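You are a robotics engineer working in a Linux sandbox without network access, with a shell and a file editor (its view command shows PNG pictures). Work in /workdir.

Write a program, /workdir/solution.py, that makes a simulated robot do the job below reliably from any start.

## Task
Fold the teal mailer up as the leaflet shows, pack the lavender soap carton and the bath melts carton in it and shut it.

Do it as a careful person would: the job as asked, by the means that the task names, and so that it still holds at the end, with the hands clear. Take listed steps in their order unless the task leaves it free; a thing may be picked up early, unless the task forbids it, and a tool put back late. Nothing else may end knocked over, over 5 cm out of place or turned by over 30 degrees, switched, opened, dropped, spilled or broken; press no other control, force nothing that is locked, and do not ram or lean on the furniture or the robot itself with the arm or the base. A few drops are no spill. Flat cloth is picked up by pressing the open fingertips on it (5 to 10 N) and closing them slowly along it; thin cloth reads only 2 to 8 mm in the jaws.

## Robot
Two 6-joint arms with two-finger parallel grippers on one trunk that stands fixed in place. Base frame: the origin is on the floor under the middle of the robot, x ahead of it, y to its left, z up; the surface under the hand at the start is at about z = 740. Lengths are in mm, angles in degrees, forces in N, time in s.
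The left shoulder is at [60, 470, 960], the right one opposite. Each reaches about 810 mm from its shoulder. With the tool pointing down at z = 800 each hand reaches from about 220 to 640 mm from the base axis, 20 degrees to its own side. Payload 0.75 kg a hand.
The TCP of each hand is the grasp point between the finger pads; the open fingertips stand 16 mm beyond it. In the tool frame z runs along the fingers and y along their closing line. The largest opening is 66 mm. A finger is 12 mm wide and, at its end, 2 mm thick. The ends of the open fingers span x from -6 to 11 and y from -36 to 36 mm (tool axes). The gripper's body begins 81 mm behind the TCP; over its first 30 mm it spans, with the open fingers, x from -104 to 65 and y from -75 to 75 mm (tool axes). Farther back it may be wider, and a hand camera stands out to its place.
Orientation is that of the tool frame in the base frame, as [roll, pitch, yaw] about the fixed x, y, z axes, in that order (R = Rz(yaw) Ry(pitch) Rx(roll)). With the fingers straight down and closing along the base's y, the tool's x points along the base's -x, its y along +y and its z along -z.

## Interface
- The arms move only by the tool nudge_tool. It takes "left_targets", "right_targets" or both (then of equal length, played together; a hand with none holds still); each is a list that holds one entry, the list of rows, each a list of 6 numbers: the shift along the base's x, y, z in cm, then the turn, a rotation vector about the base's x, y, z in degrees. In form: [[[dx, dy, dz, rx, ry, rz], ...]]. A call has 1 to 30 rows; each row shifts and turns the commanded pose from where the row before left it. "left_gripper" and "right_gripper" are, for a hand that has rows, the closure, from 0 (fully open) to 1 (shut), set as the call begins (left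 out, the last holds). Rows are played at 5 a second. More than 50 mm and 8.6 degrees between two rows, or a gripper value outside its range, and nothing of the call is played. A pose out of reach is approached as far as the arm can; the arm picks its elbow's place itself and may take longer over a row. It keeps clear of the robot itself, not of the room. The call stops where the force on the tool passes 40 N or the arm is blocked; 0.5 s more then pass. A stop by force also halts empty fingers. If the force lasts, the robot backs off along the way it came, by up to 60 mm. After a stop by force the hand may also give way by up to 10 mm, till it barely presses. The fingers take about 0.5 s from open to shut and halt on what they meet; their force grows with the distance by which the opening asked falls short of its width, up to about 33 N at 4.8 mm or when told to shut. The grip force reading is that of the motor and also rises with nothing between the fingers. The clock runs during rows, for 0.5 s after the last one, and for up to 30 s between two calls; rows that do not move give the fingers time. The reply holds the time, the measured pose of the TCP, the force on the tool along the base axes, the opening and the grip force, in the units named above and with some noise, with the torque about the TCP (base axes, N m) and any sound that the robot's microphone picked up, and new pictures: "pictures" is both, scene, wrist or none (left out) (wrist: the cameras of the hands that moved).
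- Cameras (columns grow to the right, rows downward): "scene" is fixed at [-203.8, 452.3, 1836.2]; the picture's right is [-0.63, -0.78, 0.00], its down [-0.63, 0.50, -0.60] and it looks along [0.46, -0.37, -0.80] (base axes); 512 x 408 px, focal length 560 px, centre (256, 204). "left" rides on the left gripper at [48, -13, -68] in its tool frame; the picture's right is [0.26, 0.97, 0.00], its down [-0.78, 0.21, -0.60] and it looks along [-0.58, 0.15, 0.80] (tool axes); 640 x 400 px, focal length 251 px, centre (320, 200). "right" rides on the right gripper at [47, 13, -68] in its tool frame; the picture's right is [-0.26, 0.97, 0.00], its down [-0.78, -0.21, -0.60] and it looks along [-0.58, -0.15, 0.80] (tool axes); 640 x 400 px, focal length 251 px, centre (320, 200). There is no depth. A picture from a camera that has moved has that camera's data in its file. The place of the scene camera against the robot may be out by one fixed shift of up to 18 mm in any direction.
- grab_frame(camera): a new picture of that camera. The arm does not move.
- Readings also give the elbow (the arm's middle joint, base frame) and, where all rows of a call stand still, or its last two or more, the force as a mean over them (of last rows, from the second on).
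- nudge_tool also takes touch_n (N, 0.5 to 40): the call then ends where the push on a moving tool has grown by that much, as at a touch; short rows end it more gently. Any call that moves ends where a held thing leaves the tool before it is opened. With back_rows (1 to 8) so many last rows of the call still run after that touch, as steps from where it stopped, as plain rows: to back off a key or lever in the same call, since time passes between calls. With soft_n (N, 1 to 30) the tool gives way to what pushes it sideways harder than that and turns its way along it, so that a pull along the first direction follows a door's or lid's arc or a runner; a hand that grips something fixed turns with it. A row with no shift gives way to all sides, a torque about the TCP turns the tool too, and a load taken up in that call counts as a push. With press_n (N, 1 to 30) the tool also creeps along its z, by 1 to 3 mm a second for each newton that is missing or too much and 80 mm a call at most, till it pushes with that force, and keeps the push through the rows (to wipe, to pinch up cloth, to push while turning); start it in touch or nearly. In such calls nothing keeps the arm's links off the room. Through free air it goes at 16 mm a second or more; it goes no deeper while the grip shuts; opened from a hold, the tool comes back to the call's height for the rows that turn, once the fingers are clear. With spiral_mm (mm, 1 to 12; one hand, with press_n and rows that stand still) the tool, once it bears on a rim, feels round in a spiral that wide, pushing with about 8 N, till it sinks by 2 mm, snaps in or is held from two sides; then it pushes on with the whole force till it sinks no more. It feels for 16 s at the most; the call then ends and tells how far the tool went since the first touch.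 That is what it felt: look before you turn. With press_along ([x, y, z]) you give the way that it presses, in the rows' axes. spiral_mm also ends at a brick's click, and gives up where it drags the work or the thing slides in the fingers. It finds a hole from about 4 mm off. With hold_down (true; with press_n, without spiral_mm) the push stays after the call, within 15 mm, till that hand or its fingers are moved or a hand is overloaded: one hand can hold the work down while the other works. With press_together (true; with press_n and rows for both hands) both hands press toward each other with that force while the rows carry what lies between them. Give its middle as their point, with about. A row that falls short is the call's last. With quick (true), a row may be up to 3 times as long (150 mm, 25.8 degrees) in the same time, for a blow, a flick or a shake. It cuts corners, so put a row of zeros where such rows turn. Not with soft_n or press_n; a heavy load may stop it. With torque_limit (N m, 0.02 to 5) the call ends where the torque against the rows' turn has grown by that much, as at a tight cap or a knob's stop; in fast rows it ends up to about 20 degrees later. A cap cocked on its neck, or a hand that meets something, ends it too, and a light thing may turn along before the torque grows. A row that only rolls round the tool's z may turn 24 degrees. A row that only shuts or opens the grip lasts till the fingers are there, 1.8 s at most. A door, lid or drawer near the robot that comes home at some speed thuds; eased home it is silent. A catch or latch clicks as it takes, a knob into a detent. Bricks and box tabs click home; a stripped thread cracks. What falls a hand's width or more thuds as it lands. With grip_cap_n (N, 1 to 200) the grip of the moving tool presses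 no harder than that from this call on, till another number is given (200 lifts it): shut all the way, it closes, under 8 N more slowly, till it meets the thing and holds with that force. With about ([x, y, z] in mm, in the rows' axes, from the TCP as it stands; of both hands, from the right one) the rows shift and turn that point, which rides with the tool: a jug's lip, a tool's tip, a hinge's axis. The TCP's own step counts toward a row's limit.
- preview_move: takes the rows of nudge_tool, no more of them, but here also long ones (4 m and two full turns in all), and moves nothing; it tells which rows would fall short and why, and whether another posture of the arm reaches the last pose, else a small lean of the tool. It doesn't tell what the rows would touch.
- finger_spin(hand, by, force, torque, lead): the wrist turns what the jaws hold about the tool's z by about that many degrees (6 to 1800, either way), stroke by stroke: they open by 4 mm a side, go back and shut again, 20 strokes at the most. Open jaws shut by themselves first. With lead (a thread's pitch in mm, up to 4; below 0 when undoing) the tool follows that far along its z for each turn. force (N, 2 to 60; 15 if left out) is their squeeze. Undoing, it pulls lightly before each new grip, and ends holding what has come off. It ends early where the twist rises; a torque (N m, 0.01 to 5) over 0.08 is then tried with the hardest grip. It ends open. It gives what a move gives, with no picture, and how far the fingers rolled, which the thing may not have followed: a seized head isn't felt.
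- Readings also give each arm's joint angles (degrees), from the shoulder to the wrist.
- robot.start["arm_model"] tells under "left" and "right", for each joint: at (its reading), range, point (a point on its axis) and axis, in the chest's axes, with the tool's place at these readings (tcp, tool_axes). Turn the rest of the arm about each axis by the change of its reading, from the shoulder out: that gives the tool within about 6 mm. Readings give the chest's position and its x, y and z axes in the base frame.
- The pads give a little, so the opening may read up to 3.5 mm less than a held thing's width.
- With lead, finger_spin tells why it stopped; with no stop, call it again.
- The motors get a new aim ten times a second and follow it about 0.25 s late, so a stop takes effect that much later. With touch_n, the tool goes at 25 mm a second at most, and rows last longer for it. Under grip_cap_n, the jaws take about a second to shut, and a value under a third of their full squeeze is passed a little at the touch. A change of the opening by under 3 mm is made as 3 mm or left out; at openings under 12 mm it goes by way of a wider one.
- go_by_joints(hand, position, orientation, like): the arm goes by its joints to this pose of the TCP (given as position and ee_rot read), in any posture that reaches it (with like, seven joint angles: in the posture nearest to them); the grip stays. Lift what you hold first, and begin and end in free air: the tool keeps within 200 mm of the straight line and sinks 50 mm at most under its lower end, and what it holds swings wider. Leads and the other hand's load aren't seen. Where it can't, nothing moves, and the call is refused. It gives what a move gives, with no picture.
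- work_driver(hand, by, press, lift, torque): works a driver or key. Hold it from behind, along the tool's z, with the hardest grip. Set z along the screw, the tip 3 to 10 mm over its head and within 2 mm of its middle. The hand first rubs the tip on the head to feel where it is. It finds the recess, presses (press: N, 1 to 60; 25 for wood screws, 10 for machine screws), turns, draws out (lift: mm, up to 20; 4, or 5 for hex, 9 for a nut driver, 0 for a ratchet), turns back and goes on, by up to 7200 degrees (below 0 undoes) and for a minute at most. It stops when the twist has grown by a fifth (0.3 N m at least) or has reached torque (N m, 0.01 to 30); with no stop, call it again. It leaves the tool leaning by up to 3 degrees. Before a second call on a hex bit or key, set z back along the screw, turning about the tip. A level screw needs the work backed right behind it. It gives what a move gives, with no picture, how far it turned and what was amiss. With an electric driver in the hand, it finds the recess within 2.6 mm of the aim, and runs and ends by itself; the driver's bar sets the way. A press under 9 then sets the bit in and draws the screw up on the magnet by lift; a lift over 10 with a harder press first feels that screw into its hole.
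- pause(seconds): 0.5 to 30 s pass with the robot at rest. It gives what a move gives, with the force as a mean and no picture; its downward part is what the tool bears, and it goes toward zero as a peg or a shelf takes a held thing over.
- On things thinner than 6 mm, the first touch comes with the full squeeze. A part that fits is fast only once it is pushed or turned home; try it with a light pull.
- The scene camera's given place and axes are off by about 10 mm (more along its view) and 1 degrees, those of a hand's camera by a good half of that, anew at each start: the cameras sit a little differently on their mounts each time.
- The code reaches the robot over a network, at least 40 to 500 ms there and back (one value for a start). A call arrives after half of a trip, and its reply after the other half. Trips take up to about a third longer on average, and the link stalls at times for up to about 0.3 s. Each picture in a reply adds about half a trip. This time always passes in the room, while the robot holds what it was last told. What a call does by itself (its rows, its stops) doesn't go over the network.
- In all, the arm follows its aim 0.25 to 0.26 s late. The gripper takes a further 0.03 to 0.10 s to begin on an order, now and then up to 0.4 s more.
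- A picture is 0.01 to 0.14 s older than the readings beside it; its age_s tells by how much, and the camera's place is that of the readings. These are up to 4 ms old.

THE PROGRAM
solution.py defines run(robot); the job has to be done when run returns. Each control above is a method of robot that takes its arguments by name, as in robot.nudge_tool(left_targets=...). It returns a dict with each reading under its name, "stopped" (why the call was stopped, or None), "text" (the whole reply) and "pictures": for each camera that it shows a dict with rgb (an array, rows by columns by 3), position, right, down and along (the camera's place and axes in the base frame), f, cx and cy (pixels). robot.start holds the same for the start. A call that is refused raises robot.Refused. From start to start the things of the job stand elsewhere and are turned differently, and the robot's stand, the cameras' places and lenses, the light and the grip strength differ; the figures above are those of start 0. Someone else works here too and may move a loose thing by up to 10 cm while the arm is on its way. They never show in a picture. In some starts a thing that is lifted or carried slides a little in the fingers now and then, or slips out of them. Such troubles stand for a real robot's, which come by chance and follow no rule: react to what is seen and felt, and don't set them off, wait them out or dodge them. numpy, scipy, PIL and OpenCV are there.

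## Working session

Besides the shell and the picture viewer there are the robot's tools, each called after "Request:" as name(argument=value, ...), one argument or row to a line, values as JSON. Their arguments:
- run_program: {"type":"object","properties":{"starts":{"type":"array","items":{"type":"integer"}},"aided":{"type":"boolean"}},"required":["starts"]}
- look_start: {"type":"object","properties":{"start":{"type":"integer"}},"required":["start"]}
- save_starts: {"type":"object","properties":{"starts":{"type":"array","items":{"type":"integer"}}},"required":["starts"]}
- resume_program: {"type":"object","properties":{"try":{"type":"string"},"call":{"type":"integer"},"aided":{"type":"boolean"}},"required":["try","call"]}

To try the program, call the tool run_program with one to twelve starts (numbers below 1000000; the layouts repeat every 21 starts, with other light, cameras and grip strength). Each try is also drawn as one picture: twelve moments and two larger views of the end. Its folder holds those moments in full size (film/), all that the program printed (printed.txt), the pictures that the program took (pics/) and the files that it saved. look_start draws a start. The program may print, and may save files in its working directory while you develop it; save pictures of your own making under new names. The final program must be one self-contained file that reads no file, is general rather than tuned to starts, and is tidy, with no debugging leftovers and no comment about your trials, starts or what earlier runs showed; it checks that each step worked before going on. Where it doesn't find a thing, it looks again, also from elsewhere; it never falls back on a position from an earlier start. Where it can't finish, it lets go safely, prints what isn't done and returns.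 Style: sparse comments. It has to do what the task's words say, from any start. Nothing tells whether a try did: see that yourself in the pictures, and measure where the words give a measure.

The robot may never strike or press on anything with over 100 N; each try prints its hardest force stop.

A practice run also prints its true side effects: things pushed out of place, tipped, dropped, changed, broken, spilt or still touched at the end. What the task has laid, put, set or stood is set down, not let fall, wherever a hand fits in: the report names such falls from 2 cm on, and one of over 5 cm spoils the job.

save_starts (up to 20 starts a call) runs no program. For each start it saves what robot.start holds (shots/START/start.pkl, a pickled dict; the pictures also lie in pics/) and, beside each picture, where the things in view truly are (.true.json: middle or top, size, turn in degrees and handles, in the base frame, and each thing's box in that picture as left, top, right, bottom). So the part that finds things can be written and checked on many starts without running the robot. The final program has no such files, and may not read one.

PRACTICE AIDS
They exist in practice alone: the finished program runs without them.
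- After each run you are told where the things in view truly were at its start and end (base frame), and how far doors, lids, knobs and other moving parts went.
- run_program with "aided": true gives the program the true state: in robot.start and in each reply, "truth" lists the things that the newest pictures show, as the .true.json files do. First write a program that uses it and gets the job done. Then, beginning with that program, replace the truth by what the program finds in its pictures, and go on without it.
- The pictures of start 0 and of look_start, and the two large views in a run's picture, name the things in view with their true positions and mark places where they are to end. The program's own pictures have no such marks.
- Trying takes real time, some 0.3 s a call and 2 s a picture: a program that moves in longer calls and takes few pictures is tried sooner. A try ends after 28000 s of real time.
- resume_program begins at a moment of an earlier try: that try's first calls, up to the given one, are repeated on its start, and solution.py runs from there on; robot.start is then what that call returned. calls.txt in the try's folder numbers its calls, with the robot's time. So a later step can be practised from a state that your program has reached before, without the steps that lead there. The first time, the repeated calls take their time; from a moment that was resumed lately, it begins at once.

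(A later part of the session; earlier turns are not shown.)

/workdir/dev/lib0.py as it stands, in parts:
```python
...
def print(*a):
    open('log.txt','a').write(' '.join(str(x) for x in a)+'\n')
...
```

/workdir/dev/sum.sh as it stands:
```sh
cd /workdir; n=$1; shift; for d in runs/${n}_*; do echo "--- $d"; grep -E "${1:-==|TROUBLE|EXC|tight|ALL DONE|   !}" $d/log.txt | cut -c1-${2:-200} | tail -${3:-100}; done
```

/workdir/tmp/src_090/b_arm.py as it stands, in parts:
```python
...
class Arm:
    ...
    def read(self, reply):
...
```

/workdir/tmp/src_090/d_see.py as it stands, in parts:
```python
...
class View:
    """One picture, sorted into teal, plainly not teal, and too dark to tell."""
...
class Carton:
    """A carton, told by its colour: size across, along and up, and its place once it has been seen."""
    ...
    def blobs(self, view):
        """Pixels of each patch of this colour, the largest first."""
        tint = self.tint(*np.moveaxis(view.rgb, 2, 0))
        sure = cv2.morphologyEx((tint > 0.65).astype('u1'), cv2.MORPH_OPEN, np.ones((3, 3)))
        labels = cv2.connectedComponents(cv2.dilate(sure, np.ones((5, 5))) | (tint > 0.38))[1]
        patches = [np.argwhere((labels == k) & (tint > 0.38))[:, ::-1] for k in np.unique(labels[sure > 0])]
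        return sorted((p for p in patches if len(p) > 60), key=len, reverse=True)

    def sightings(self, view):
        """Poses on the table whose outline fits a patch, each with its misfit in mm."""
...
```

Request:
run_program(
  starts=[110,111,112,113,114,115,123,116],
  aided=true,
)

```text
start 110: the program ran to its end; ended at 1411 s after 788 calls; force stops 0; side effects: none; picture: runs/102_start110/film.png
truly, at the start (base frame, mm): teal mailer middle [316.0, -83.0, 741.0], turned -93.0 degrees; lavender soap carton middle [471.0, 272.0, 749.0], turned 158.0 degrees; teal mailer inside top [320.0, -84.0, 743.0], turned -93.0 degrees; bath melts carton middle [479.0, -293.0, 749.0], turned 49.0 degrees; teal mailer left inner wall middle [327.0, 110.0, 741.0], turned to 0.0 degrees (shut 90.0, open 0.0); teal mailer left wall top middle [325.0, 76.0, 741.0], turned to 0.0 degrees (shut 90.0, open 0.0); teal mailer left outer wall middle [323.0, 41.0, 741.0], turned to -0.0 degrees (shut 90.0, open 0.0); teal mailer left back ear middle [409.0, 27.0, 741.0], turned to 0.0 degrees (shut 90.0, open 0.0); teal mailer left front ear middle [236.0, 36.0, 741.0], turned to -0.0 degrees (shut 90.0, open 0.0); teal mailer right back ear middle [396.0, -203.0, 741.0], turned to 0.0 degrees (shut 90.0, open 0.0); teal mailer right wall top middle [307.0, -243.0, 741.0], turned to 0.0 degrees (shut 90.0, open 0.0); teal mailer right outer wall middle [309.0, -208.0, 741.0], turned to -0.0 degrees (shut 90.0, open 0.0); teal mailer right inner wall middle [305.0, -277.0, 741.0], turned to 0.0 degrees (shut 90.0, open 0.0); teal mailer right lid wing middle [485.0, -198.0, 741.0], turned to 0.0 degrees (shut 90.0, open 0.0); teal mailer left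 lid wing middle [496.0, 12.0, 741.0], turned to 0.0 degrees (shut 90.0, open 0.0); teal mailer right front ear middle [223.0, -193.0, 741.0], turned to -0.0 degrees (shut 90.0, open 0.0)
truly, at the end (base frame, mm): teal mailer right wall top middle [395.0, -93.0, 804.0], turned to 92.4 degrees (shut 90.0, open 0.0); teal mailer left wall top middle [401.0, 87.0, 804.0], turned to 90.6 degrees (shut 90.0, open 0.0); teal mailer right lid wing middle [396.0, -82.0, 779.0], turned to 96.5 degrees (shut 90.0, open 0.0); teal mailer right outer wall middle [395.0, -97.0, 773.0], turned to 89.6 degrees (shut 90.0, open 0.0); teal mailer left outer wall middle [401.0, 90.0, 773.0], turned to 89.6 degrees (shut 90.0, open 0.0); teal mailer left lid wing middle [401.0, 75.0, 779.0], turned to 99.8 degrees (shut 90.0, open 0.0); teal mailer right inner wall middle [395.0, -89.0, 773.0], turned to 87.0 degrees (shut 90.0, open 0.0); teal mailer left inner wall middle [401.0, 83.0, 773.0], turned to 88.7 degrees (shut 90.0, open 0.0); teal mailer lid middle [398.0, -3.0, 802.0], turned to 91.2 degrees (shut 90.0, open 0.0); teal mailer front wall middle [341.0, -1.0, 773.0], turned to 89.2 degrees (shut 90.0, open 0.0); teal mailer tuck flap middle [344.0, -1.0, 772.0], turned to 88.4 degrees (shut 90.0, open 0.0); teal mailer back wall middle [454.0, -5.0, 773.0], turned to 91.2 degrees (shut 90.0, open 0.0)
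truly, parts that move: teal mailer left inner wall turns from 90 (shut) to 0 (open) degrees: 0 at the start, 0 to 110.2 on the way, 88.7 at the end; teal mailer left wall top turns from 90 (shut) to 0 (open) degrees: 0 at the start, -0.1 to 98.3 on the way, 90.6 at the end; teal mailer left outer wall turns from 90 (shut) to 0 (open) degrees: -0 at the start, -0 to 90.4 on the way, 89.6 at the end; teal mailer left back ear turns from 90 (shut) to 0 (open) degrees: 0 at the start, -28.7 to 142.5 on the way, 89.5 at the end; teal mailer left front ear turns from 90 (shut) to 0 (open) degrees: -0 at the start, -32.2 to 141.4 on the way, 89.5 at the end; teal mailer right back ear turns from 90 (shut) to 0 (open) degrees: 0 at the start, -28.7 to 139.9 on the way, 89.5 at the end; teal mailer right wall top turns from 90 (shut) to 0 (open) degrees: 0 at the start, -0.6 to 97.9 on the way, 92.4 at the end; teal mailer right outer wall turns from 90 (shut) to 0 (open) degrees: -0 at the start, -0 to 90.4 on the way, 89.6 at the end

start 111: the program ran to its end; ended at 1369 s after 710 calls; force stops 0; side effects: none; picture: runs/102_start111/film.png
truly, at the start (base frame, mm): teal mailer middle [316.0, -99.0, 741.0], turned -124.0 degrees; lavender soap carton middle [464.0, 170.0, 749.0], turned -92.0 degrees; teal mailer inside top [319.0, -101.0, 743.0], turned -124.0 degrees; bath melts carton middle [432.0, -434.0, 749.0], turned -76.0 degrees; teal mailer left front ear middle [307.0, 45.0, 741.0], turned to -0.0 degrees (shut 90.0, open 0.0); teal mailer left outer wall middle [385.0, 5.0, 741.0], turned to -0.0 degrees (shut 90.0, open 0.0); teal mailer right lid wing middle [403.0, -283.0, 741.0], turned to 0.0 degrees (shut 90.0,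 open 0.0); teal mailer front wall middle [243.0, -51.0, 741.0], turned to 0.0 degrees (shut 90.0, open 0.0); teal mailer left wall top middle [404.0, 34.0, 741.0], turned to 0.0 degrees (shut 90.0, open 0.0); teal mailer right back ear middle [324.0, -243.0, 741.0], turned to 0.0 degrees (shut 90.0, open 0.0); teal mailer left inner wall middle [423.0, 63.0, 741.0], turned to 0.0 degrees (shut 90.0, open 0.0); teal mailer right wall top middle [227.0, -232.0, 741.0], turned to 0.0 degrees (shut 90.0, open 0.0); teal mailer lid middle [461.0, -195.0, 741.0], turned to -0.0 degrees (shut 90.0, open 0.0); teal mailer right inner wall middle [209.0, -261.0, 741.0], turned to 0.0 degrees (shut 90.0, open 0.0); teal mailer left back ear middle [452.0, -51.0, 741.0], turned to 0.0 degrees (shut 90.0, open 0.0); teal mailer right outer wall middle [247.0, -203.0, 741.0], turned to -0.0 degrees (shut 90.0, open 0.0)
truly, at the end (base frame, mm): teal mailer right wall top middle [415.0, -94.0, 804.0], turned to 93.2 degrees (shut 90.0, open 0.0); teal mailer left wall top middle [413.0, 86.0, 805.0], turned to 90.1 degrees (shut 90.0, open 0.0); teal mailer right lid wing middle [416.0, -83.0, 779.0], turned to 97.3 degrees (shut 90.0, open 0.0); teal mailer right outer wall middle [415.0, -98.0, 773.0], turned to 89.6 degrees (shut 90.0, open 0.0); teal mailer left outer wall middle [413.0, 89.0, 773.0], turned to 89.6 degrees (shut 90.0, open 0.0); teal mailer left lid wing middle [414.0, 74.0, 779.0], turned to 100.3 degrees (shut 90.0, open 0.0); teal mailer right inner wall middle [415.0, -91.0, 773.0], turned to 86.1 degrees (shut 90.0, open 0.0); teal mailer left inner wall middle [413.0, 82.0, 774.0], turned to 89.3 degrees (shut 90.0, open 0.0); teal mailer lid middle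 [414.0, -4.0, 802.0], turned to 91.2 degrees (shut 90.0, open 0.0); teal mailer front wall middle [357.0, -5.0, 773.0], turned to 89.2 degrees (shut 90.0, open 0.0); teal mailer tuck flap middle [360.0, -5.0, 772.0], turned to 88.4 degrees (shut 90.0, open 0.0); teal mailer back wall middle [470.0, -4.0, 773.0], turned to 91.2 degrees (shut 90.0, open 0.0)
truly, parts that move: teal mailer left front ear turns from 90 (shut) to 0 (open) degrees: -0 at the start, -39.2 to 140.2 on the way, 89.5 at the end; teal mailer left outer wall turns from 90 (shut) to 0 (open) degrees: -0 at the start, -0 to 90.4 on the way, 89.6 at the end; teal mailer right lid wing turns from 90 (shut) to 0 (open) degrees: 0 at the start, -5.3 to 166.9 on the way, 97.3 at the end; teal mailer front wall turns from 90 (shut) to 0 (open) degrees: 0 at the start, 0 to 151.4 on the way, 89.2 at the end; teal mailer left wall top turns from 90 (shut) to 0 (open) degrees: 0 at the start, -0.1 to 98.6 on the way, 90.1 at the end; teal mailer right back ear turns from 90 (shut) to 0 (open) degrees: 0 at the start, -44.4 to 139.7 on the way, 89.5 at the end; teal mailer left inner wall turns from 90 (shut) to 0 (open) degrees: 0 at the start, 0 to 104 on the way, 89.3 at the end; teal mailer right wall top turns from 90 (shut) to 0 (open) degrees: 0 at the start, -0.1 to 97.9 on the way, 93.2 at the end

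start 112: the program ran to its end; ended at 1636 s after 768 calls; force stops 0; side effects: none; picture: runs/102_start112/film.png
truly, at the start (base frame, mm): teal mailer middle [300.0, -89.0, 741.0], turned -62.0 degrees; lavender soap carton middle [533.0, 169.0, 749.0], turned 22.0 degrees; teal mailer inside top [304.0, -87.0, 743.0], turned -62.0 degrees; bath melts carton middle [594.0, -296.0, 749.0], turned -92.0 degrees; teal mailer left back ear middle [323.0, 53.0, 741.0], turned to 0.0 degrees (shut 90.0, open 0.0); teal mailer left lid wing middle [406.0, 86.0, 741.0], turned to 0.0 degrees (shut 90.0, open 0.0); teal mailer right inner wall middle [391.0, -260.0, 741.0], turned to 0.0 degrees (shut 90.0, open 0.0); teal mailer back wall middle [378.0, -47.0, 741.0], turned to -0.0 degrees (shut 90.0, open 0.0); teal mailer left outer wall middle [242.0, 22.0, 741.0], turned to -0.0 degrees (shut 90.0, open 0.0); teal mailer right wall top middle [375.0, -230.0, 741.0], turned to 0.0 degrees (shut 90.0, open 0.0); teal mailer lid middle [455.0, -7.0, 741.0], turned to -0.0 degrees (shut 90.0, open 0.0); teal mailer left wall top middle [226.0, 52.0, 741.0], turned to 0.0 degrees (shut 90.0, open 0.0); teal mailer right outer wall middle [359.0, -199.0, 741.0], turned to -0.0 degrees (shut 90.0, open 0.0); teal mailer left inner wall middle [209.0, 83.0, 741.0], turned to 0.0 degrees (shut 90.0, open 0.0); teal mailer right back ear middle [431.0, -150.0, 741.0], turned to 0.0 degrees (shut 90.0, open 0.0); teal mailer tuck flap middle [528.0, 32.0, 741.0], turned to -0.0 degrees (shut 90.0, open 0.0)
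truly, at the end (base frame, mm): teal mailer left wall top middle [408.0, 90.0, 804.0], turned to 93.3 degrees (shut 90.0, open 0.0); teal mailer right wall top middle [414.0, -91.0, 805.0], turned to 88.1 degrees (shut 90.0, open 0.0); teal mailer left outer wall middle [408.0, 93.0, 773.0], turned to 89.6 degrees (shut 90.0, open 0.0); teal mailer left lid wing middle [409.0, 78.0, 779.0], turned to 100.0 degrees (shut 90.0, open 0.0); teal mailer left inner wall middle [408.0, 86.0, 773.0], turned to 86.0 degrees (shut 90.0, open 0.0); teal mailer right outer wall middle [414.0, -94.0, 773.0], turned to 89.6 degrees (shut 90.0, open 0.0); teal mailer right lid wing middle [414.0, -79.0, 779.0], turned to 97.2 degrees (shut 90.0, open 0.0); teal mailer right inner wall middle [414.0, -87.0, 774.0], turned to 91.2 degrees (shut 90.0, open 0.0); teal mailer lid middle [411.0, 0.0, 802.0], turned to 91.2 degrees (shut 90.0, open 0.0); teal mailer front wall middle [354.0, -2.0, 773.0], turned to 89.2 degrees (shut 90.0, open 0.0); teal mailer tuck flap middle [357.0, -2.0, 772.0], turned to 88.4 degrees (shut 90.0, open 0.0); teal mailer back wall middle [467.0, 1.0, 773.0], turned to 91.2 degrees (shut 90.0, open 0.0)
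truly, parts that move: teal mailer left back ear turns from 90 (shut) to 0 (open) degrees: 0 at the start, -34.5 to 141.8 on the way, 89.5 at the end; teal mailer left lid wing turns from 90 (shut) to 0 (open) degrees: 0 at the start, 0 to 168.6 on the way, 100 at the end; teal mailer right inner wall turns from 90 (shut) to 0 (open) degrees: 0 at the start, 0 to 110.5 on the way, 91.2 at the end; teal mailer back wall turns from 90 (shut) to 0 (open) degrees: -0 at the start, -0 to 149.9 on the way, 91.2 at the end; teal mailer left outer wall turns from 90 (shut) to 0 (open) degrees: -0 at the start, -0 to 90.4 on the way, 89.6 at the end; teal mailer right wall top turns from 90 (shut) to 0 (open) degrees: 0 at the start, -0.1 to 99.1 on the way, 88.1 at the end; teal mailer lid turns from 90 (shut) to 0 (open) degrees: -0 at the start, -3.7 to 91.2 on the way, 91.2 at the end; teal mailer left wall top turns from 90 (shut) to 0 (open) degrees: 0 at the start, -0.1 to 98.4 on the way, 93.3 at the end

start 113: the program ran to its end; ended at 1634 s after 760 calls; force stops 0; side effects: none; picture: runs/102_start113/film.png
truly, at the start (base frame, mm): teal mailer middle [299.0, -43.0, 741.0], turned -65.0 degrees; lavender soap carton middle [574.0, 165.0, 749.0], turned 53.0 degrees; teal mailer inside top [303.0, -42.0, 743.0], turned -65.0 degrees; bath melts carton middle [515.0, -341.0, 749.0], turned -55.0 degrees; teal mailer right inner wall middle [380.0, -220.0, 741.0], turned to 0.0 degrees (shut 90.0, open 0.0); teal mailer right wall top middle [365.0, -189.0, 741.0], turned to 0.0 degrees (shut 90.0, open 0.0); teal mailer right outer wall middle [351.0, -157.0, 741.0], turned to -0.0 degrees (shut 90.0, open 0.0); teal mailer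 right front ear middle [268.0, -184.0, 741.0], turned to -0.0 degrees (shut 90.0, open 0.0); teal mailer right back ear middle [426.0, -112.0, 741.0], turned to 0.0 degrees (shut 90.0, open 0.0); teal mailer right lid wing middle [502.0, -66.0, 741.0], turned to 0.0 degrees (shut 90.0, open 0.0); teal mailer front wall middle [219.0, -80.0, 741.0], turned to 0.0 degrees (shut 90.0, open 0.0); teal mailer back wall middle [379.0, -7.0, 741.0], turned to -0.0 degrees (shut 90.0, open 0.0); teal mailer lid middle [458.0, 29.0, 741.0], turned to -0.0 degrees (shut 90.0, open 0.0); teal mailer tuck flap middle [533.0, 64.0, 741.0], turned to -0.0 degrees (shut 90.0, open 0.0); teal mailer left front ear middle [172.0, 25.0, 741.0], turned to -0.0 degrees (shut 90.0, open 0.0); teal mailer left outer wall middle [247.0, 71.0, 741.0], turned to -0.0 degrees (shut 90.0, open 0.0)
truly, at the end (base frame, mm): teal mailer middle [410.0, 0.0, 741.0], turned -90.0 degrees; teal mailer right wall top middle [410.0, -90.0, 804.0], turned to 92.1 degrees (shut 90.0, open 0.0); teal mailer left wall top middle [410.0, 90.0, 804.0], turned to 93.5 degrees (shut 90.0, open 0.0); teal mailer right outer wall middle [410.0, -94.0, 773.0], turned to 89.6 degrees (shut 90.0, open 0.0); teal mailer right lid wing middle [411.0, -79.0, 779.0], turned to 98.8 degrees (shut 90.0, open 0.0); teal mailer left outer wall middle [410.0, 93.0, 773.0], turned to 89.6 degrees (shut 90.0, open 0.0); teal mailer left lid wing middle [411.0, 78.0, 779.0], turned to 100.1 degrees (shut 90.0, open 0.0); teal mailer right inner wall middle [410.0, -86.0, 773.0], turned to 87.3 degrees (shut 90.0, open 0.0); teal mailer left inner wall middle [410.0, 86.0, 773.0], turned to 85.8 degrees (shut 90.0, open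 0.0); teal mailer lid middle [411.0, 0.0, 802.0], turned to 91.2 degrees (shut 90.0, open 0.0); teal mailer front wall middle [353.0, 0.0, 773.0], turned to 89.2 degrees (shut 90.0, open 0.0); teal mailer tuck flap middle [356.0, 0.0, 772.0], turned to 88.4 degrees (shut 90.0, open 0.0); teal mailer back wall middle [466.0, 0.0, 773.0], turned to 91.2 degrees (shut 90.0, open 0.0)
truly, parts that move: teal mailer right inner wall turns from 90 (shut) to 0 (open) degrees: 0 at the start, 0 to 110.5 on the way, 87.3 at the end; teal mailer right wall top turns from 90 (shut) to 0 (open) degrees: 0 at the start, -0.1 to 97.9 on the way, 92.1 at the end; teal mailer right outer wall turns from 90 (shut) to 0 (open) degrees: -0 at the start, -0 to 90.4 on the way, 89.6 at the end; teal mailer right front ear turns from 90 (shut) to 0 (open) degrees: -0 at the start, -41.5 to 141.8 on the way, 89.5 at the end; teal mailer right back ear turns from 90 (shut) to 0 (open) degrees: 0 at the start, -32.8 to 141.2 on the way, 89.5 at the end; teal mailer right lid wing turns from 90 (shut) to 0 (open) degrees: 0 at the start, -9.1 to 171 on the way, 98.8 at the end; teal mailer front wall turns from 90 (shut) to 0 (open) degrees: 0 at the start, 0 to 151.9 on the way, 89.2 at the end; teal mailer back wall turns from 90 (shut) to 0 (open) degrees: -0 at the start, -0 to 149.5 on the way, 91.2 at the end

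start 114: the program ran to its end; ended at 1560 s after 760 calls; force stops 0; side effects: none; picture: runs/102_start114/film.png
truly, at the start (base frame, mm): teal mailer middle [296.0, 6.0, 741.0], turned -123.0 degrees; lavender soap carton middle [341.0, 318.0, 749.0], turned 131.0 degrees; teal mailer inside top [300.0, 4.0, 743.0], turned -123.0 degrees; bath melts carton middle [338.0, -290.0, 749.0], turned -126.0 degrees; teal mailer left inner wall middle [403.0, 168.0, 741.0], turned to 0.0 degrees (shut 90.0, open 0.0); teal mailer left wall top middle [384.0, 140.0, 741.0], turned to 0.0 degrees (shut 90.0, open 0.0); teal mailer left front ear middle [287.0, 150.0, 741.0], turned to -0.0 degrees (shut 90.0, open 0.0); teal mailer left outer wall middle [365.0, 111.0, 741.0], turned to -0.0 degrees (shut 90.0, open 0.0); teal mailer left back ear middle [432.0, 55.0, 741.0], turned to 0.0 degrees (shut 90.0, open 0.0); teal mailer right outer wall middle [228.0, -98.0, 741.0], turned to -0.0 degrees (shut 90.0, open 0.0); teal mailer right back ear middle [306.0, -138.0, 741.0], turned to 0.0 degrees (shut 90.0, open 0.0); teal mailer right wall top middle [208.0, -128.0, 741.0], turned to 0.0 degrees (shut 90.0, open 0.0); teal mailer back wall middle [370.0, -42.0, 741.0], turned to -0.0 degrees (shut 90.0, open 0.0); teal mailer right inner wall middle [190.0, -156.0, 741.0], turned to 0.0 degrees (shut 90.0, open 0.0); teal mailer front wall middle [223.0, 54.0, 741.0], turned to 0.0 degrees (shut 90.0, open 0.0); teal mailer right front ear middle [161.0, -42.0, 741.0], turned to -0.0 degrees (shut 90.0, open 0.0)
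truly, at the end (base frame, mm): teal mailer right wall top middle [411.0, -97.0, 804.0], turned to 92.0 degrees (shut 90.0, open 0.0); teal mailer left wall top middle [406.0, 84.0, 804.0], turned to 91.7 degrees (shut 90.0, open 0.0); teal mailer right lid wing middle [411.0, -85.0, 779.0], turned to 99.6 degrees (shut 90.0, open 0.0); teal mailer right outer wall middle [411.0, -100.0, 773.0], turned to 89.6 degrees (shut 90.0, open 0.0); teal mailer right inner wall middle [411.0, -93.0, 773.0], turned to 87.3 degrees (shut 90.0, open 0.0); teal mailer left outer wall middle [406.0, 87.0, 773.0], turned to 89.6 degrees (shut 90.0, open 0.0); teal mailer left lid wing middle [407.0, 71.0, 779.0], turned to 99.7 degrees (shut 90.0, open 0.0); teal mailer left inner wall middle [406.0, 80.0, 773.0], turned to 87.6 degrees (shut 90.0, open 0.0); teal mailer lid middle [409.0, -7.0, 802.0], turned to 91.2 degrees (shut 90.0, open 0.0); teal mailer front wall middle [352.0, -8.0, 773.0], turned to 89.2 degrees (shut 90.0, open 0.0); teal mailer tuck flap middle [355.0, -8.0, 772.0], turned to 88.4 degrees (shut 90.0, open 0.0); teal mailer back wall middle [464.0, -5.0, 773.0], turned to 91.2 degrees (shut 90.0, open 0.0); mailer leaflet middle [704.0, 36.0, 873.0], turned -90.0 degrees
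truly, parts that move: teal mailer left inner wall turns from 90 (shut) to 0 (open) degrees: 0 at the start, 0 to 107.5 on the way, 87.6 at the end; teal mailer left wall top turns from 90 (shut) to 0 (open) degrees: 0 at the start, -0.1 to 93.9 on the way, 91.7 at the end; teal mailer left front ear turns from 90 (shut) to 0 (open) degrees: -0 at the start, -24.7 to 137.3 on the way, 89.5 at the end; teal mailer left outer wall turns from 90 (shut) to 0 (open) degrees: -0 at the start, -0 to 90.4 on the way, 89.6 at the end; teal mailer left back ear turns from 90 (shut) to 0 (open) degrees: 0 at the start, -28.9 to 139.3 on the way, 89.5 at the end; teal mailer right outer wall turns from 90 (shut) to 0 (open) degrees: -0 at the start, -0 to 90.4 on the way, 89.6 at the end; teal mailer right back ear turns from 90 (shut) to 0 (open) degrees: 0 at the start, -28.9 to 142 on the way, 89.5 at the end; teal mailer right wall top turns from 90 (shut) to 0 (open) degrees: 0 at the start, -1.5 to 93.2 on the way, 92 at the end

start 115: the program ran to its end; ended at 511 s after 355 calls; force stops 0; side effects: none; picture: runs/102_start115/film.png
truly, at the start (base frame, mm): teal mailer middle [305.0, 35.0, 741.0], turned -127.0 degrees; lavender soap carton middle [542.0, 227.0, 749.0], turned 121.0 degrees; teal mailer inside top [309.0, 33.0, 743.0], turned -127.0 degrees; bath melts carton middle [310.0, -218.0, 749.0], turned -154.0 degrees; teal mailer right back ear middle [305.0, -109.0, 741.0], turned to 0.0 degrees (shut 90.0, open 0.0); teal mailer right lid wing middle [381.0, -155.0, 741.0], turned to 0.0 degrees (shut 90.0, open 0.0); teal mailer back wall middle [376.0, -18.0, 741.0], turned to -0.0 degrees (shut 90.0, open 0.0);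 teal mailer lid middle [444.0, -71.0, 741.0], turned to -0.0 degrees (shut 90.0, open 0.0); teal mailer right outer wall middle [230.0, -64.0, 741.0], turned to -0.0 degrees (shut 90.0, open 0.0); teal mailer right wall top middle [209.0, -92.0, 741.0], turned to 0.0 degrees (shut 90.0, open 0.0); teal mailer right inner wall middle [188.0, -119.0, 741.0], turned to 0.0 degrees (shut 90.0, open 0.0); teal mailer left wall top middle [402.0, 162.0, 741.0], turned to 0.0 degrees (shut 90.0, open 0.0); teal mailer left inner wall middle [423.0, 190.0, 741.0], turned to 0.0 degrees (shut 90.0, open 0.0); teal mailer tuck flap middle [510.0, -121.0, 741.0], turned to -0.0 degrees (shut 90.0, open 0.0); teal mailer left front ear middle [306.0, 179.0, 741.0], turned to -0.0 degrees (shut 90.0, open 0.0); teal mailer left outer wall middle [381.0, 135.0, 741.0], turned to -0.0 degrees (shut 90.0, open 0.0)
truly, at the end (base frame, mm): teal mailer middle [305.0, 35.0, 741.0], turned -127.0 degrees; lavender soap carton middle [349.0, 411.0, 749.0], turned 129.0 degrees; teal mailer inside top [309.0, 33.0, 743.0], turned -127.0 degrees; bath melts carton middle [310.0, -218.0, 749.0], turned -154.0 degrees; teal mailer left front ear middle [306.0, 179.0, 741.0], turned to -0.0 degrees (shut 90.0, open 0.0); teal mailer right lid wing middle [381.0, -155.0, 741.0], turned to 0.0 degrees (shut 90.0, open 0.0); teal mailer left outer wall middle [381.0, 135.0, 741.0], turned to -0.0 degrees (shut 90.0, open 0.0); teal mailer left wall top middle [402.0, 162.0, 741.0], turned to 0.0 degrees (shut 90.0, open 0.0); teal mailer right back ear middle [305.0, -109.0, 741.0], turned to 0.0 degrees (shut 90.0, open 0.0); teal mailer left inner wall middle [423.0, 190.0, 741.0], turned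 to 0.0 degrees (shut 90.0, open 0.0); teal mailer front wall middle [236.0, 88.0, 741.0], turned to 0.0 degrees (shut 90.0, open 0.0); teal mailer left back ear middle [444.0, 74.0, 741.0], turned to 0.0 degrees (shut 90.0, open 0.0); teal mailer right wall top middle [209.0, -92.0, 741.0], turned to 0.0 degrees (shut 90.0, open 0.0); teal mailer lid middle [444.0, -71.0, 741.0], turned to -0.0 degrees (shut 90.0, open 0.0); teal mailer right outer wall middle [230.0, -64.0, 741.0], turned to -0.0 degrees (shut 90.0, open 0.0); teal mailer right inner wall middle [188.0, -119.0, 741.0], turned to 0.0 degrees (shut 90.0, open 0.0)
truly, parts that move: teal mailer right back ear turns from 90 (shut) to 0 (open) degrees: 0 at the start, 0 to 0 on the way, 0 at the end; teal mailer right lid wing turns from 90 (shut) to 0 (open) degrees: 0 at the start, 0 to 0 on the way, 0 at the end; teal mailer back wall turns from 90 (shut) to 0 (open) degrees: -0 at the start, -0 to -0 on the way, -0 at the end; teal mailer lid turns from 90 (shut) to 0 (open) degrees: -0 at the start, -0 to -0 on the way, -0 at the end; teal mailer right outer wall turns from 90 (shut) to 0 (open) degrees: -0 at the start, -0 to -0 on the way, -0 at the end; teal mailer right wall top turns from 90 (shut) to 0 (open) degrees: 0 at the start, 0 to 0 on the way, 0 at the end; teal mailer right inner wall turns from 90 (shut) to 0 (open) degrees: 0 at the start, 0 to 0 on the way, 0 at the end; teal mailer left wall top turns from 90 (shut) to 0 (open) degrees: 0 at the start, 0 to 0 on the way, 0 at the end

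start 123: the program ran to its end; ended at 1495 s after 750 calls; force stops 0; side effects: none; picture: runs/102_start123/film.png
truly, at the start (base frame, mm): teal mailer middle [372.0, -116.0, 741.0], turned -57.0 degrees; lavender soap carton middle [537.0, 125.0, 749.0], turned -45.0 degrees; teal mailer inside top [375.0, -114.0, 743.0], turned -57.0 degrees; bath melts carton middle [421.0, -406.0, 749.0], turned -148.0 degrees; teal mailer right front ear middle [361.0, -260.0, 741.0], turned to -0.0 degrees (shut 90.0, open 0.0); teal mailer right wall top middle [459.0, -250.0, 741.0], turned to 0.0 degrees (shut 90.0, open 0.0); teal mailer right inner wall middle [477.0, -279.0, 741.0], turned to 0.0 degrees (shut 90.0, open 0.0); teal mailer right outer wall middle [440.0, -221.0, 741.0], turned to -0.0 degrees (shut 90.0, open 0.0); teal mailer front wall middle [298.0, -164.0, 741.0], turned to 0.0 degrees (shut 90.0, open 0.0); teal mailer right back ear middle [507.0, -166.0, 741.0], turned to 0.0 degrees (shut 90.0, open 0.0); teal mailer back wall middle [446.0, -68.0, 741.0], turned to -0.0 degrees (shut 90.0, open 0.0); teal mailer left front ear middle [236.0, -67.0, 741.0], turned to -0.0 degrees (shut 90.0, open 0.0); teal mailer left outer wall middle [304.0, -11.0, 741.0], turned to -0.0 degrees (shut 90.0, open 0.0); teal mailer lid middle [518.0, -21.0, 741.0], turned to -0.0 degrees (shut 90.0, open 0.0); teal mailer left wall top middle [285.0, 18.0, 741.0], turned to 0.0 degrees (shut 90.0, open 0.0); teal mailer left back ear middle [382.0, 27.0, 741.0], turned to 0.0 degrees (shut 90.0, open 0.0)
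truly, at the end (base frame, mm): teal mailer left wall top middle [414.0, 88.0, 804.0], turned to 92.5 degrees (shut 90.0, open 0.0); teal mailer right wall top middle [410.0, -93.0, 804.0], turned to 92.7 degrees (shut 90.0, open 0.0); teal mailer left outer wall middle [414.0, 91.0, 773.0], turned to 89.6 degrees (shut 90.0, open 0.0); teal mailer left lid wing middle [415.0, 76.0, 779.0], turned to 97.9 degrees (shut 90.0, open 0.0); teal mailer left inner wall middle [414.0, 84.0, 773.0], turned to 86.8 degrees (shut 90.0, open 0.0); teal mailer right outer wall middle [410.0, -96.0, 773.0], turned to 89.6 degrees (shut 90.0, open 0.0); teal mailer right lid wing middle [411.0, -80.0, 779.0], turned to 99.7 degrees (shut 90.0, open 0.0); teal mailer right inner wall middle [410.0, -89.0, 773.0], turned to 86.6 degrees (shut 90.0, open 0.0); teal mailer lid middle [412.0, -2.0, 802.0], turned to 91.2 degrees (shut 90.0, open 0.0); teal mailer front wall middle [355.0, -1.0, 773.0], turned to 89.2 degrees (shut 90.0, open 0.0); teal mailer tuck flap middle [358.0, -1.0, 772.0], turned to 88.4 degrees (shut 90.0, open 0.0); teal mailer back wall middle [468.0, -4.0, 773.0], turned to 91.2 degrees (shut 90.0, open 0.0)
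truly, parts that move: teal mailer right front ear turns from 90 (shut) to 0 (open) degrees: -0 at the start, -32.9 to 140 on the way, 89.5 at the end; teal mailer right wall top turns from 90 (shut) to 0 (open) degrees: 0 at the start, -0.1 to 97.5 on the way, 92.7 at the end; teal mailer right inner wall turns from 90 (shut) to 0 (open) degrees: 0 at the start, 0 to 110 on the way, 86.6 at the end; teal mailer right outer wall turns from 90 (shut) to 0 (open) degrees: -0 at the start, -0 to 90.6 on the way, 89.6 at the end; teal mailer front wall turns from 90 (shut) to 0 (open) degrees: 0 at the start, 0 to 149.8 on the way, 89.2 at the end; teal mailer right back ear turns from 90 (shut) to 0 (open) degrees: 0 at the start, -29 to 142.7 on the way, 89.5 at the end; teal mailer back wall turns from 90 (shut) to 0 (open) degrees: -0 at the start, -0 to 148.5 on the way, 91.2 at the end; teal mailer left front ear turns from 90 (shut) to 0 (open) degrees: -0 at the start, -32.9 to 139 on the way, 89.5 at the end

start 116: the program ran to its end; ended at 1403 s after 765 calls; force stops 0; side effects: none; picture: runs/102_start116/film.png
truly, at the start (base frame, mm): teal mailer middle [346.0, -169.0, 741.0], turned -109.0 degrees; lavender soap carton middle [397.0, 188.0, 749.0], turned -5.0 degrees; teal mailer inside top [349.0, -170.0, 743.0], turned -109.0 degrees; bath melts carton middle [397.0, -433.0, 749.0], turned 5.0 degrees; teal mailer left front ear middle [301.0, -32.0, 741.0], turned to -0.0 degrees (shut 90.0, open 0.0); teal mailer left outer wall middle [386.0, -51.0, 741.0], turned to -0.0 degrees (shut 90.0, open 0.0); teal mailer left wall top middle [398.0, -18.0, 741.0], turned to 0.0 degrees (shut 90.0, open 0.0); teal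 mailer left inner wall middle [409.0, 15.0, 741.0], turned to 0.0 degrees (shut 90.0, open 0.0); teal mailer front wall middle [263.0, -140.0, 741.0], turned to 0.0 degrees (shut 90.0, open 0.0); teal mailer right back ear middle [390.0, -306.0, 741.0], turned to 0.0 degrees (shut 90.0, open 0.0); teal mailer right lid wing middle [477.0, -325.0, 741.0], turned to 0.0 degrees (shut 90.0, open 0.0); teal mailer left back ear middle [465.0, -89.0, 741.0], turned to 0.0 degrees (shut 90.0, open 0.0); teal mailer right inner wall middle [282.0, -352.0, 741.0], turned to 0.0 degrees (shut 90.0, open 0.0); teal mailer right wall top middle [294.0, -320.0, 741.0], turned to 0.0 degrees (shut 90.0, open 0.0); teal mailer right outer wall middle [305.0, -287.0, 741.0], turned to -0.0 degrees (shut 90.0, open 0.0); teal mailer back wall middle [429.0, -198.0, 741.0], turned to -0.0 degrees (shut 90.0, open 0.0)
truly, at the end (base frame, mm): teal mailer right wall top middle [411.0, -93.0, 804.0], turned to 93.5 degrees (shut 90.0, open 0.0); teal mailer left wall top middle [404.0, 87.0, 805.0], turned to 89.3 degrees (shut 90.0, open 0.0); teal mailer right outer wall middle [411.0, -96.0, 773.0], turned to 89.6 degrees (shut 90.0, open 0.0); teal mailer right lid wing middle [412.0, -82.0, 779.0], turned to 97.4 degrees (shut 90.0, open 0.0); teal mailer left outer wall middle [404.0, 91.0, 773.0], turned to 89.6 degrees (shut 90.0, open 0.0); teal mailer left lid wing middle [406.0, 76.0, 779.0], turned to 96.9 degrees (shut 90.0, open 0.0); teal mailer right inner wall middle [411.0, -89.0, 773.0], turned to 85.9 degrees (shut 90.0, open 0.0); teal mailer left inner wall middle [404.0, 83.0, 774.0], turned to 90.1 degrees (shut 90.0, open 0.0); teal mailer lid middle [408.0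, -3.0, 802.0], turned to 91.2 degrees (shut 90.0, open 0.0); teal mailer front wall middle [351.0, -5.0, 773.0], turned to 89.2 degrees (shut 90.0, open 0.0); teal mailer tuck flap middle [354.0, -5.0, 772.0], turned to 88.4 degrees (shut 90.0, open 0.0); teal mailer back wall middle [463.0, -1.0, 773.0], turned to 91.2 degrees (shut 90.0, open 0.0); mailer leaflet middle [741.0, -199.0, 873.0], turned -108.0 degrees
truly, parts that move: teal mailer left front ear turns from 90 (shut) to 0 (open) degrees: -0 at the start, -39.5 to 139.7 on the way, 89.5 at the end; teal mailer left outer wall turns from 90 (shut) to 0 (open) degrees: -0 at the start, -0 to 90.4 on the way, 89.6 at the end; teal mailer left wall top turns from 90 (shut) to 0 (open) degrees: 0 at the start, -0.1 to 98.6 on the way, 89.3 at the end; teal mailer left inner wall turns from 90 (shut) to 0 (open) degrees: 0 at the start, 0 to 109.5 on the way, 90.1 at the end; teal mailer front wall turns from 90 (shut) to 0 (open) degrees: 0 at the start, 0 to 151.4 on the way, 89.2 at the end; teal mailer right back ear turns from 90 (shut) to 0 (open) degrees: 0 at the start, -53.5 to 137.1 on the way, 89.5 at the end; teal mailer right lid wing turns from 90 (shut) to 0 (open) degrees: 0 at the start, -9.3 to 167.2 on the way, 97.4 at the end; teal mailer left back ear turns from 90 (shut) to 0 (open) degrees: 0 at the start, -53.5 to 141.4 on the way, 89.5 at the end
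```

```bash
cd /workdir; cp tmp/final_090.py solution.py; cut -c1-170 runs/102_start115/log.txt | head -60; sh dev/sum.sh 102 'TROUBLE|EXC|tight|ALL DONE|nudge|MISSED' 140 8
```

```text
survey [ 304.8   34.1 -127.2] 84,82,73,67,161,110,138,180,120,188,56,93,84,87,214,207,234,187,179,214 0,0,1,1,0,0,0,0,0,0,0,0,0,0,0,0,0,0,0,0
gauge [-0.2 -0.9 -0.2] [ 1.   0.2  0.1 -3.2 -0.2 -0.4  0.4 -2.6  1.1 -3.4 -5.6 -4.  -0.5  0.5  0.1  1.1  0.1  0.2 -3.5 -0.6 -3.2 -0.2  2.1  0.9 -9.7 -4.7  5.8  0.1 -0.1 -
   loc 0 [ 0.2 -0.4 -0. ] 85 mis 0,0,0 
#37 75s == find the mailer and the cartons  | 305,35 -127.0   
CK 37
   carton [542.  226.5 121. ] [ 0.1  0.1 -1.4]
#44 88s gripped 51.5 l:e-2,2,-1 F-3,1,1 | 305,35 -127.0   
#47 93s down l:e-1,0,0 F1,0,2 | 305,35 -127.0   
   loc 1 [ 0.1 -0.3  0. ] 84 mis 0,0,0 
#54 101s == move the lavender soap carton aside  | 305,35 -127.0   
CK 54
   carton [ 308.4 -222.2   24.2] [ -40.2  -78.6 -177.3]
   carton [ 308.8 -222.4   24.7] [ -39.6  -78.8 -177.9]
   carton [ 308.3 -221.8   25. ] [ -40.1  -77.6 -177.1]
   carton [ 307.8 -221.8   24.3] [ -40.6  -77.9 -177.4]
   carton [ 308.6 -221.9   24.8] [ -39.2  -79.1 -177.6]
TROUBLE move the bath melts carton aside Failed('the bath melts carton could not be gripped')
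   loc 2 [ 0.1 -0.4  0.1] 87 mis 0,0,0 
#153 237s == move the bath melts carton aside  | 305,35 -127.0   
   carton [ 308.4 -222.    24.3] [ -40.1  -78.1 -178.3]
   carton [ 308.4 -222.1   24.6] [ -40.2  -79.1 -175.3]
   carton [ 308.3 -221.4   24.1] [ -40.1  -78.5 -174.9]
   carton [ 309.  -222.    24.6] [ -39.4  -79.7 -174.9]
   carton [ 308.2 -221.9   24.6] [ -39.6  -79.  -174.6]
TROUBLE move the bath melts carton aside Failed('the bath melts carton could not be gripped')
   loc 3 [ 0.2 -0.3  0. ] 87 mis 0,0,0 
#253 373s == move the bath melts carton aside  | 305,35 -127.0   
   carton [ 308.4 -222.6   24.6] [ -38.7  -79.9 -173.8]
   carton [ 308.7 -222.5   24.9] [ -40.   -79.4 -179.2]
   carton [ 308.9 -221.2   24.5] [ -38.4  -77.2 -176.5]
   carton [ 308.4 -221.7   24.2] [ -39.5  -77.9 -177.2]
   carton [ 309.  -221.7   24.4] [ -38.6  -77.1 -177.3]
TROUBLE move the bath melts carton aside Failed('the bath melts carton could not be gripped')
   loc 4 [ 0.2 -0.3  0. ] 87 mis 1,0,0 
#355 510s == move the bath melts carton aside  | 305,35 -127.0   
EXC Failed(Failed('the bath melts carton could not be gripped')) main:1752 do:1572 achieve:1749 achieve:1556
--- runs/102_start110
#401 749s nudge r:e-3,-3,-4 F-5,-3,1 | 405,1 -88.0  FW=92 
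#450 841s nudge r:e-1,0,-2 F4,2,-2 | 405,2 -87.0  BW=87 
TROUBLE pack the lavender soap carton Failed('the lavender soap carton slipped out')
TROUBLE pack the bath melts carton Failed('the bath melts carton slipped out')
ALL DONE
--- runs/102_start111
#376 760s nudge r:e-2,-3,-4 F-4,-2,-2 | 409,-5 -88.0  FW=92 
#407 823s nudge r:e-2,1,-3 F6,1,-2 | 409,-5 -88.0  BW=88 
   MISSED
ALL DONE
--- runs/102_start112
#439 960s nudge r:e-6,0,-3 F-6,-6,2 | 411,-1 -87.0  FW=92 
#470 1033s nudge r:e-4,1,-2 F5,2,-2 | 411,-1 -86.0  BW=88 
   MISSED
ALL DONE
--- runs/102_start113
#425 936s nudge r:e-4,-2,-5 F-5,-3,-1 | 411,0 -88.0  FW=92 
#459 1012s nudge r:e0,0,-2 F3,2,-2 | 411,1 -87.0  BW=88 
TROUBLE pack the lavender soap carton Failed('the lavender soap carton slipped out')
ALL DONE
--- runs/102_start114
#412 866s nudge r:e-3,2,-1 F-6,-5,1 | 405,-2 -88.0  FW=92 
#462 976s nudge r:e-1,2,-2 F4,2,-1 | 405,-1 -87.0  BW=88 
ALL DONE
--- runs/102_start115
TROUBLE move the bath melts carton aside Failed('the bath melts carton could not be gripped')
TROUBLE move the bath melts carton aside Failed('the bath melts carton could not be gripped')
TROUBLE move the bath melts carton aside Failed('the bath melts carton could not be gripped')
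EXC Failed(Failed('the bath melts carton could not be gripped')) main:1752 do:1572 achieve:1749 achieve:1556
--- runs/102_start116
#439 834s nudge r:e-5,-1,-2 F-6,-4,0 | 409,0 -88.0  FW=92 
#472 895s nudge r:e0,2,-3 F5,1,-1 | 409,1 -87.0  BW=88 
ALL DONE
--- runs/102_start123
#436 879s nudge r:e-2,-1,-5 F-3,0,-3 | 407,-1 -87.0  FW=92 
#466 946s nudge r:e-3,2,-2 F6,2,-2 | 407,-1 -86.0  BW=88 
ALL DONE
```

```bash
cd /workdir && sed -n '55,75p' runs/102_start115/calls.txt | tr '\n' ';'; ls runs/102_start115/pics | grep png | sed -n '24,44p' | tr '\n' ' '; cat dev/load.py; cat dev/t_find.py | head -30
```

```text
55 104.3 s nudge_tool;56 104.4 s grab_frame;57 104.6 s grab_frame;58 106.8 s nudge_tool;59 109.4 s nudge_tool;60 109.5 s grab_frame;61 109.6 s grab_frame;62 109.8 s grab_frame;63 112.5 s nudge_tool;64 115.2 s nudge_tool;65 115.3 s grab_frame;66 115.4 s grab_frame;67 115.5 s grab_frame;68 119.7 s nudge_tool;69 123.7 s nudge_tool;70 123.7 s grab_frame;71 123.9 s grab_frame;72 124.0 s grab_frame;73 127.2 s nudge_tool;74 129.2 s nudge_tool;75 129.3 s grab_frame;044_left.png 045_right.png 046_scene.png 049_left.png 051_left.png 062_left.png 065_left.png 066_right.png 067_scene.png 069_right.png 070_scene.png 073_left.png 074_right.png 075_scene.png 078_left.png 079_right.png 080_scene.png 084_left.png 085_right.png 086_scene.png 089_right.png import glob,pickle,sys,json
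for f in sorted(glob.glob('/workdir/src/*.py')): exec(compile(open(f).read(),f,'exec'))
np.set_printoptions(precision=2,suppress=True,linewidth=200)
exec(open('/workdir/dev/t_cal.py').read().split('for st,')[0])
C=[Carton('lavender soap carton',(52,76,19),lavender),Carton('bath melts carton',(46,70,18),yellow)]
np.set_printoptions(precision=1)
tiles=[]
for st in range(21):
    T={}
    for f in glob.glob(f'shots/{st}/pics/*.true.json'): T.update({x['name']:x for x in json.load(open(f))['things']})
    b,S=setup(st); P=b.robot.start['pictures']; views=[S.view(P['scene'])]+[S.view(P[h],b.arms[h]) for h in HANDS]
    t=time.time(); box=search(views,Mailer(0,0,0),range(190,520,20),range(-280,281,20),range(-180,180,10)); t=time.time()-t
    m=T['teal mailer']; tr=vec(*m['centre'][:2],m['yaw'])
    b2,sd=S.fit(box,FLAT,views,reaches=(40,30,25,20,15,10,7,5,3,2,2,2),learn=True)
    out=f'{st} {t:.1f}s {box.state()[:3]-tr} {b2.state()[:3]-tr} {[(len(v.gap),round(float(np.median(abs(v.gap))),1)) for v in views if len(v.gap)]}'
    for c in C:
        m=T[c.name]; out+=' |'
        for k,v in enumerate(views):
            for e,p in c.sightings(v): out+=f" {'slr'[k]}:{e:.1f}({p[0]-m['centre'][0]:.0f},{p[1]-m['centre'][1]:.0f},{(p[2]-m['yaw']+90)%180-90:.0f})"
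    print(out)
    x,y=np.meshgrid(np.arange(900,0,-4.),np.arange(800,-800,-4.),indexing='ij'); px=views[0].project(np.stack([x,y,x*0+740],-1))[0].astype('f4')
    im=cv2.remap(P['scene']['rgb'],px[...,0],px[...,1],1)
    for X_,Y_ in((350,410),(350,-410),(350,470),(350,-470),(600,0),(120,0)): cv2.circle(im,((800-Y_)//4,(900-X_)//4),2,(255,0,0),-1)
    tiles.append(im)
cv2.imwrite('tmp/m.png',np.vstack([np.hstack(tiles[i:i+4]) for i in range(0,20,4)])[...,::-1])
```

```bash
cd /workdir && cat > dev/t_blob.py <<'E'
exec(open('/workdir/dev/load.py').read())
from PIL import Image
def load(f):
    j=json.load(open(f[:-4]+'.json')); j['rgb']=np.array(Image.open(f).convert('RGB')); return View(j,None,np.zeros(6))
if __name__=='__main__':
    C=Carton('b',(46,70,18),yellow) if sys.argv[1]=='y' else Carton('l',(52,76,19),lavender); ims=[]
    for f in sys.argv[2:]:
        v=load(f); im=v.rgb.astype('u1').copy(); im2=im.copy()
        for p in C.blobs(v): im2[p[:,1],p[:,0]]=(255,0,0)
        print(f,[len(p) for p in C.blobs(v)],list(C.sightings(v)))
        ims.append(np.hstack([cv2.resize(x,(640,400)) for x in (im,im2)]))
    cv2.imwrite('/workdir/tmp/m.png',np.vstack(ims)[...,::-1])
E
python3 dev/t_blob.py y runs/102_start115/pics/069_right.png runs/102_start115/pics/070_scene.png
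```

```text
runs/102_start115/pics/069_right.png [4349] [(np.float64(2.0228875779076656), array([ 303.61, -226.62,   17.86]))]
runs/102_start115/pics/070_scene.png [209] [(np.float64(3.3471424142833603), array([ 318.92, -249.72,   25.84]))]
```

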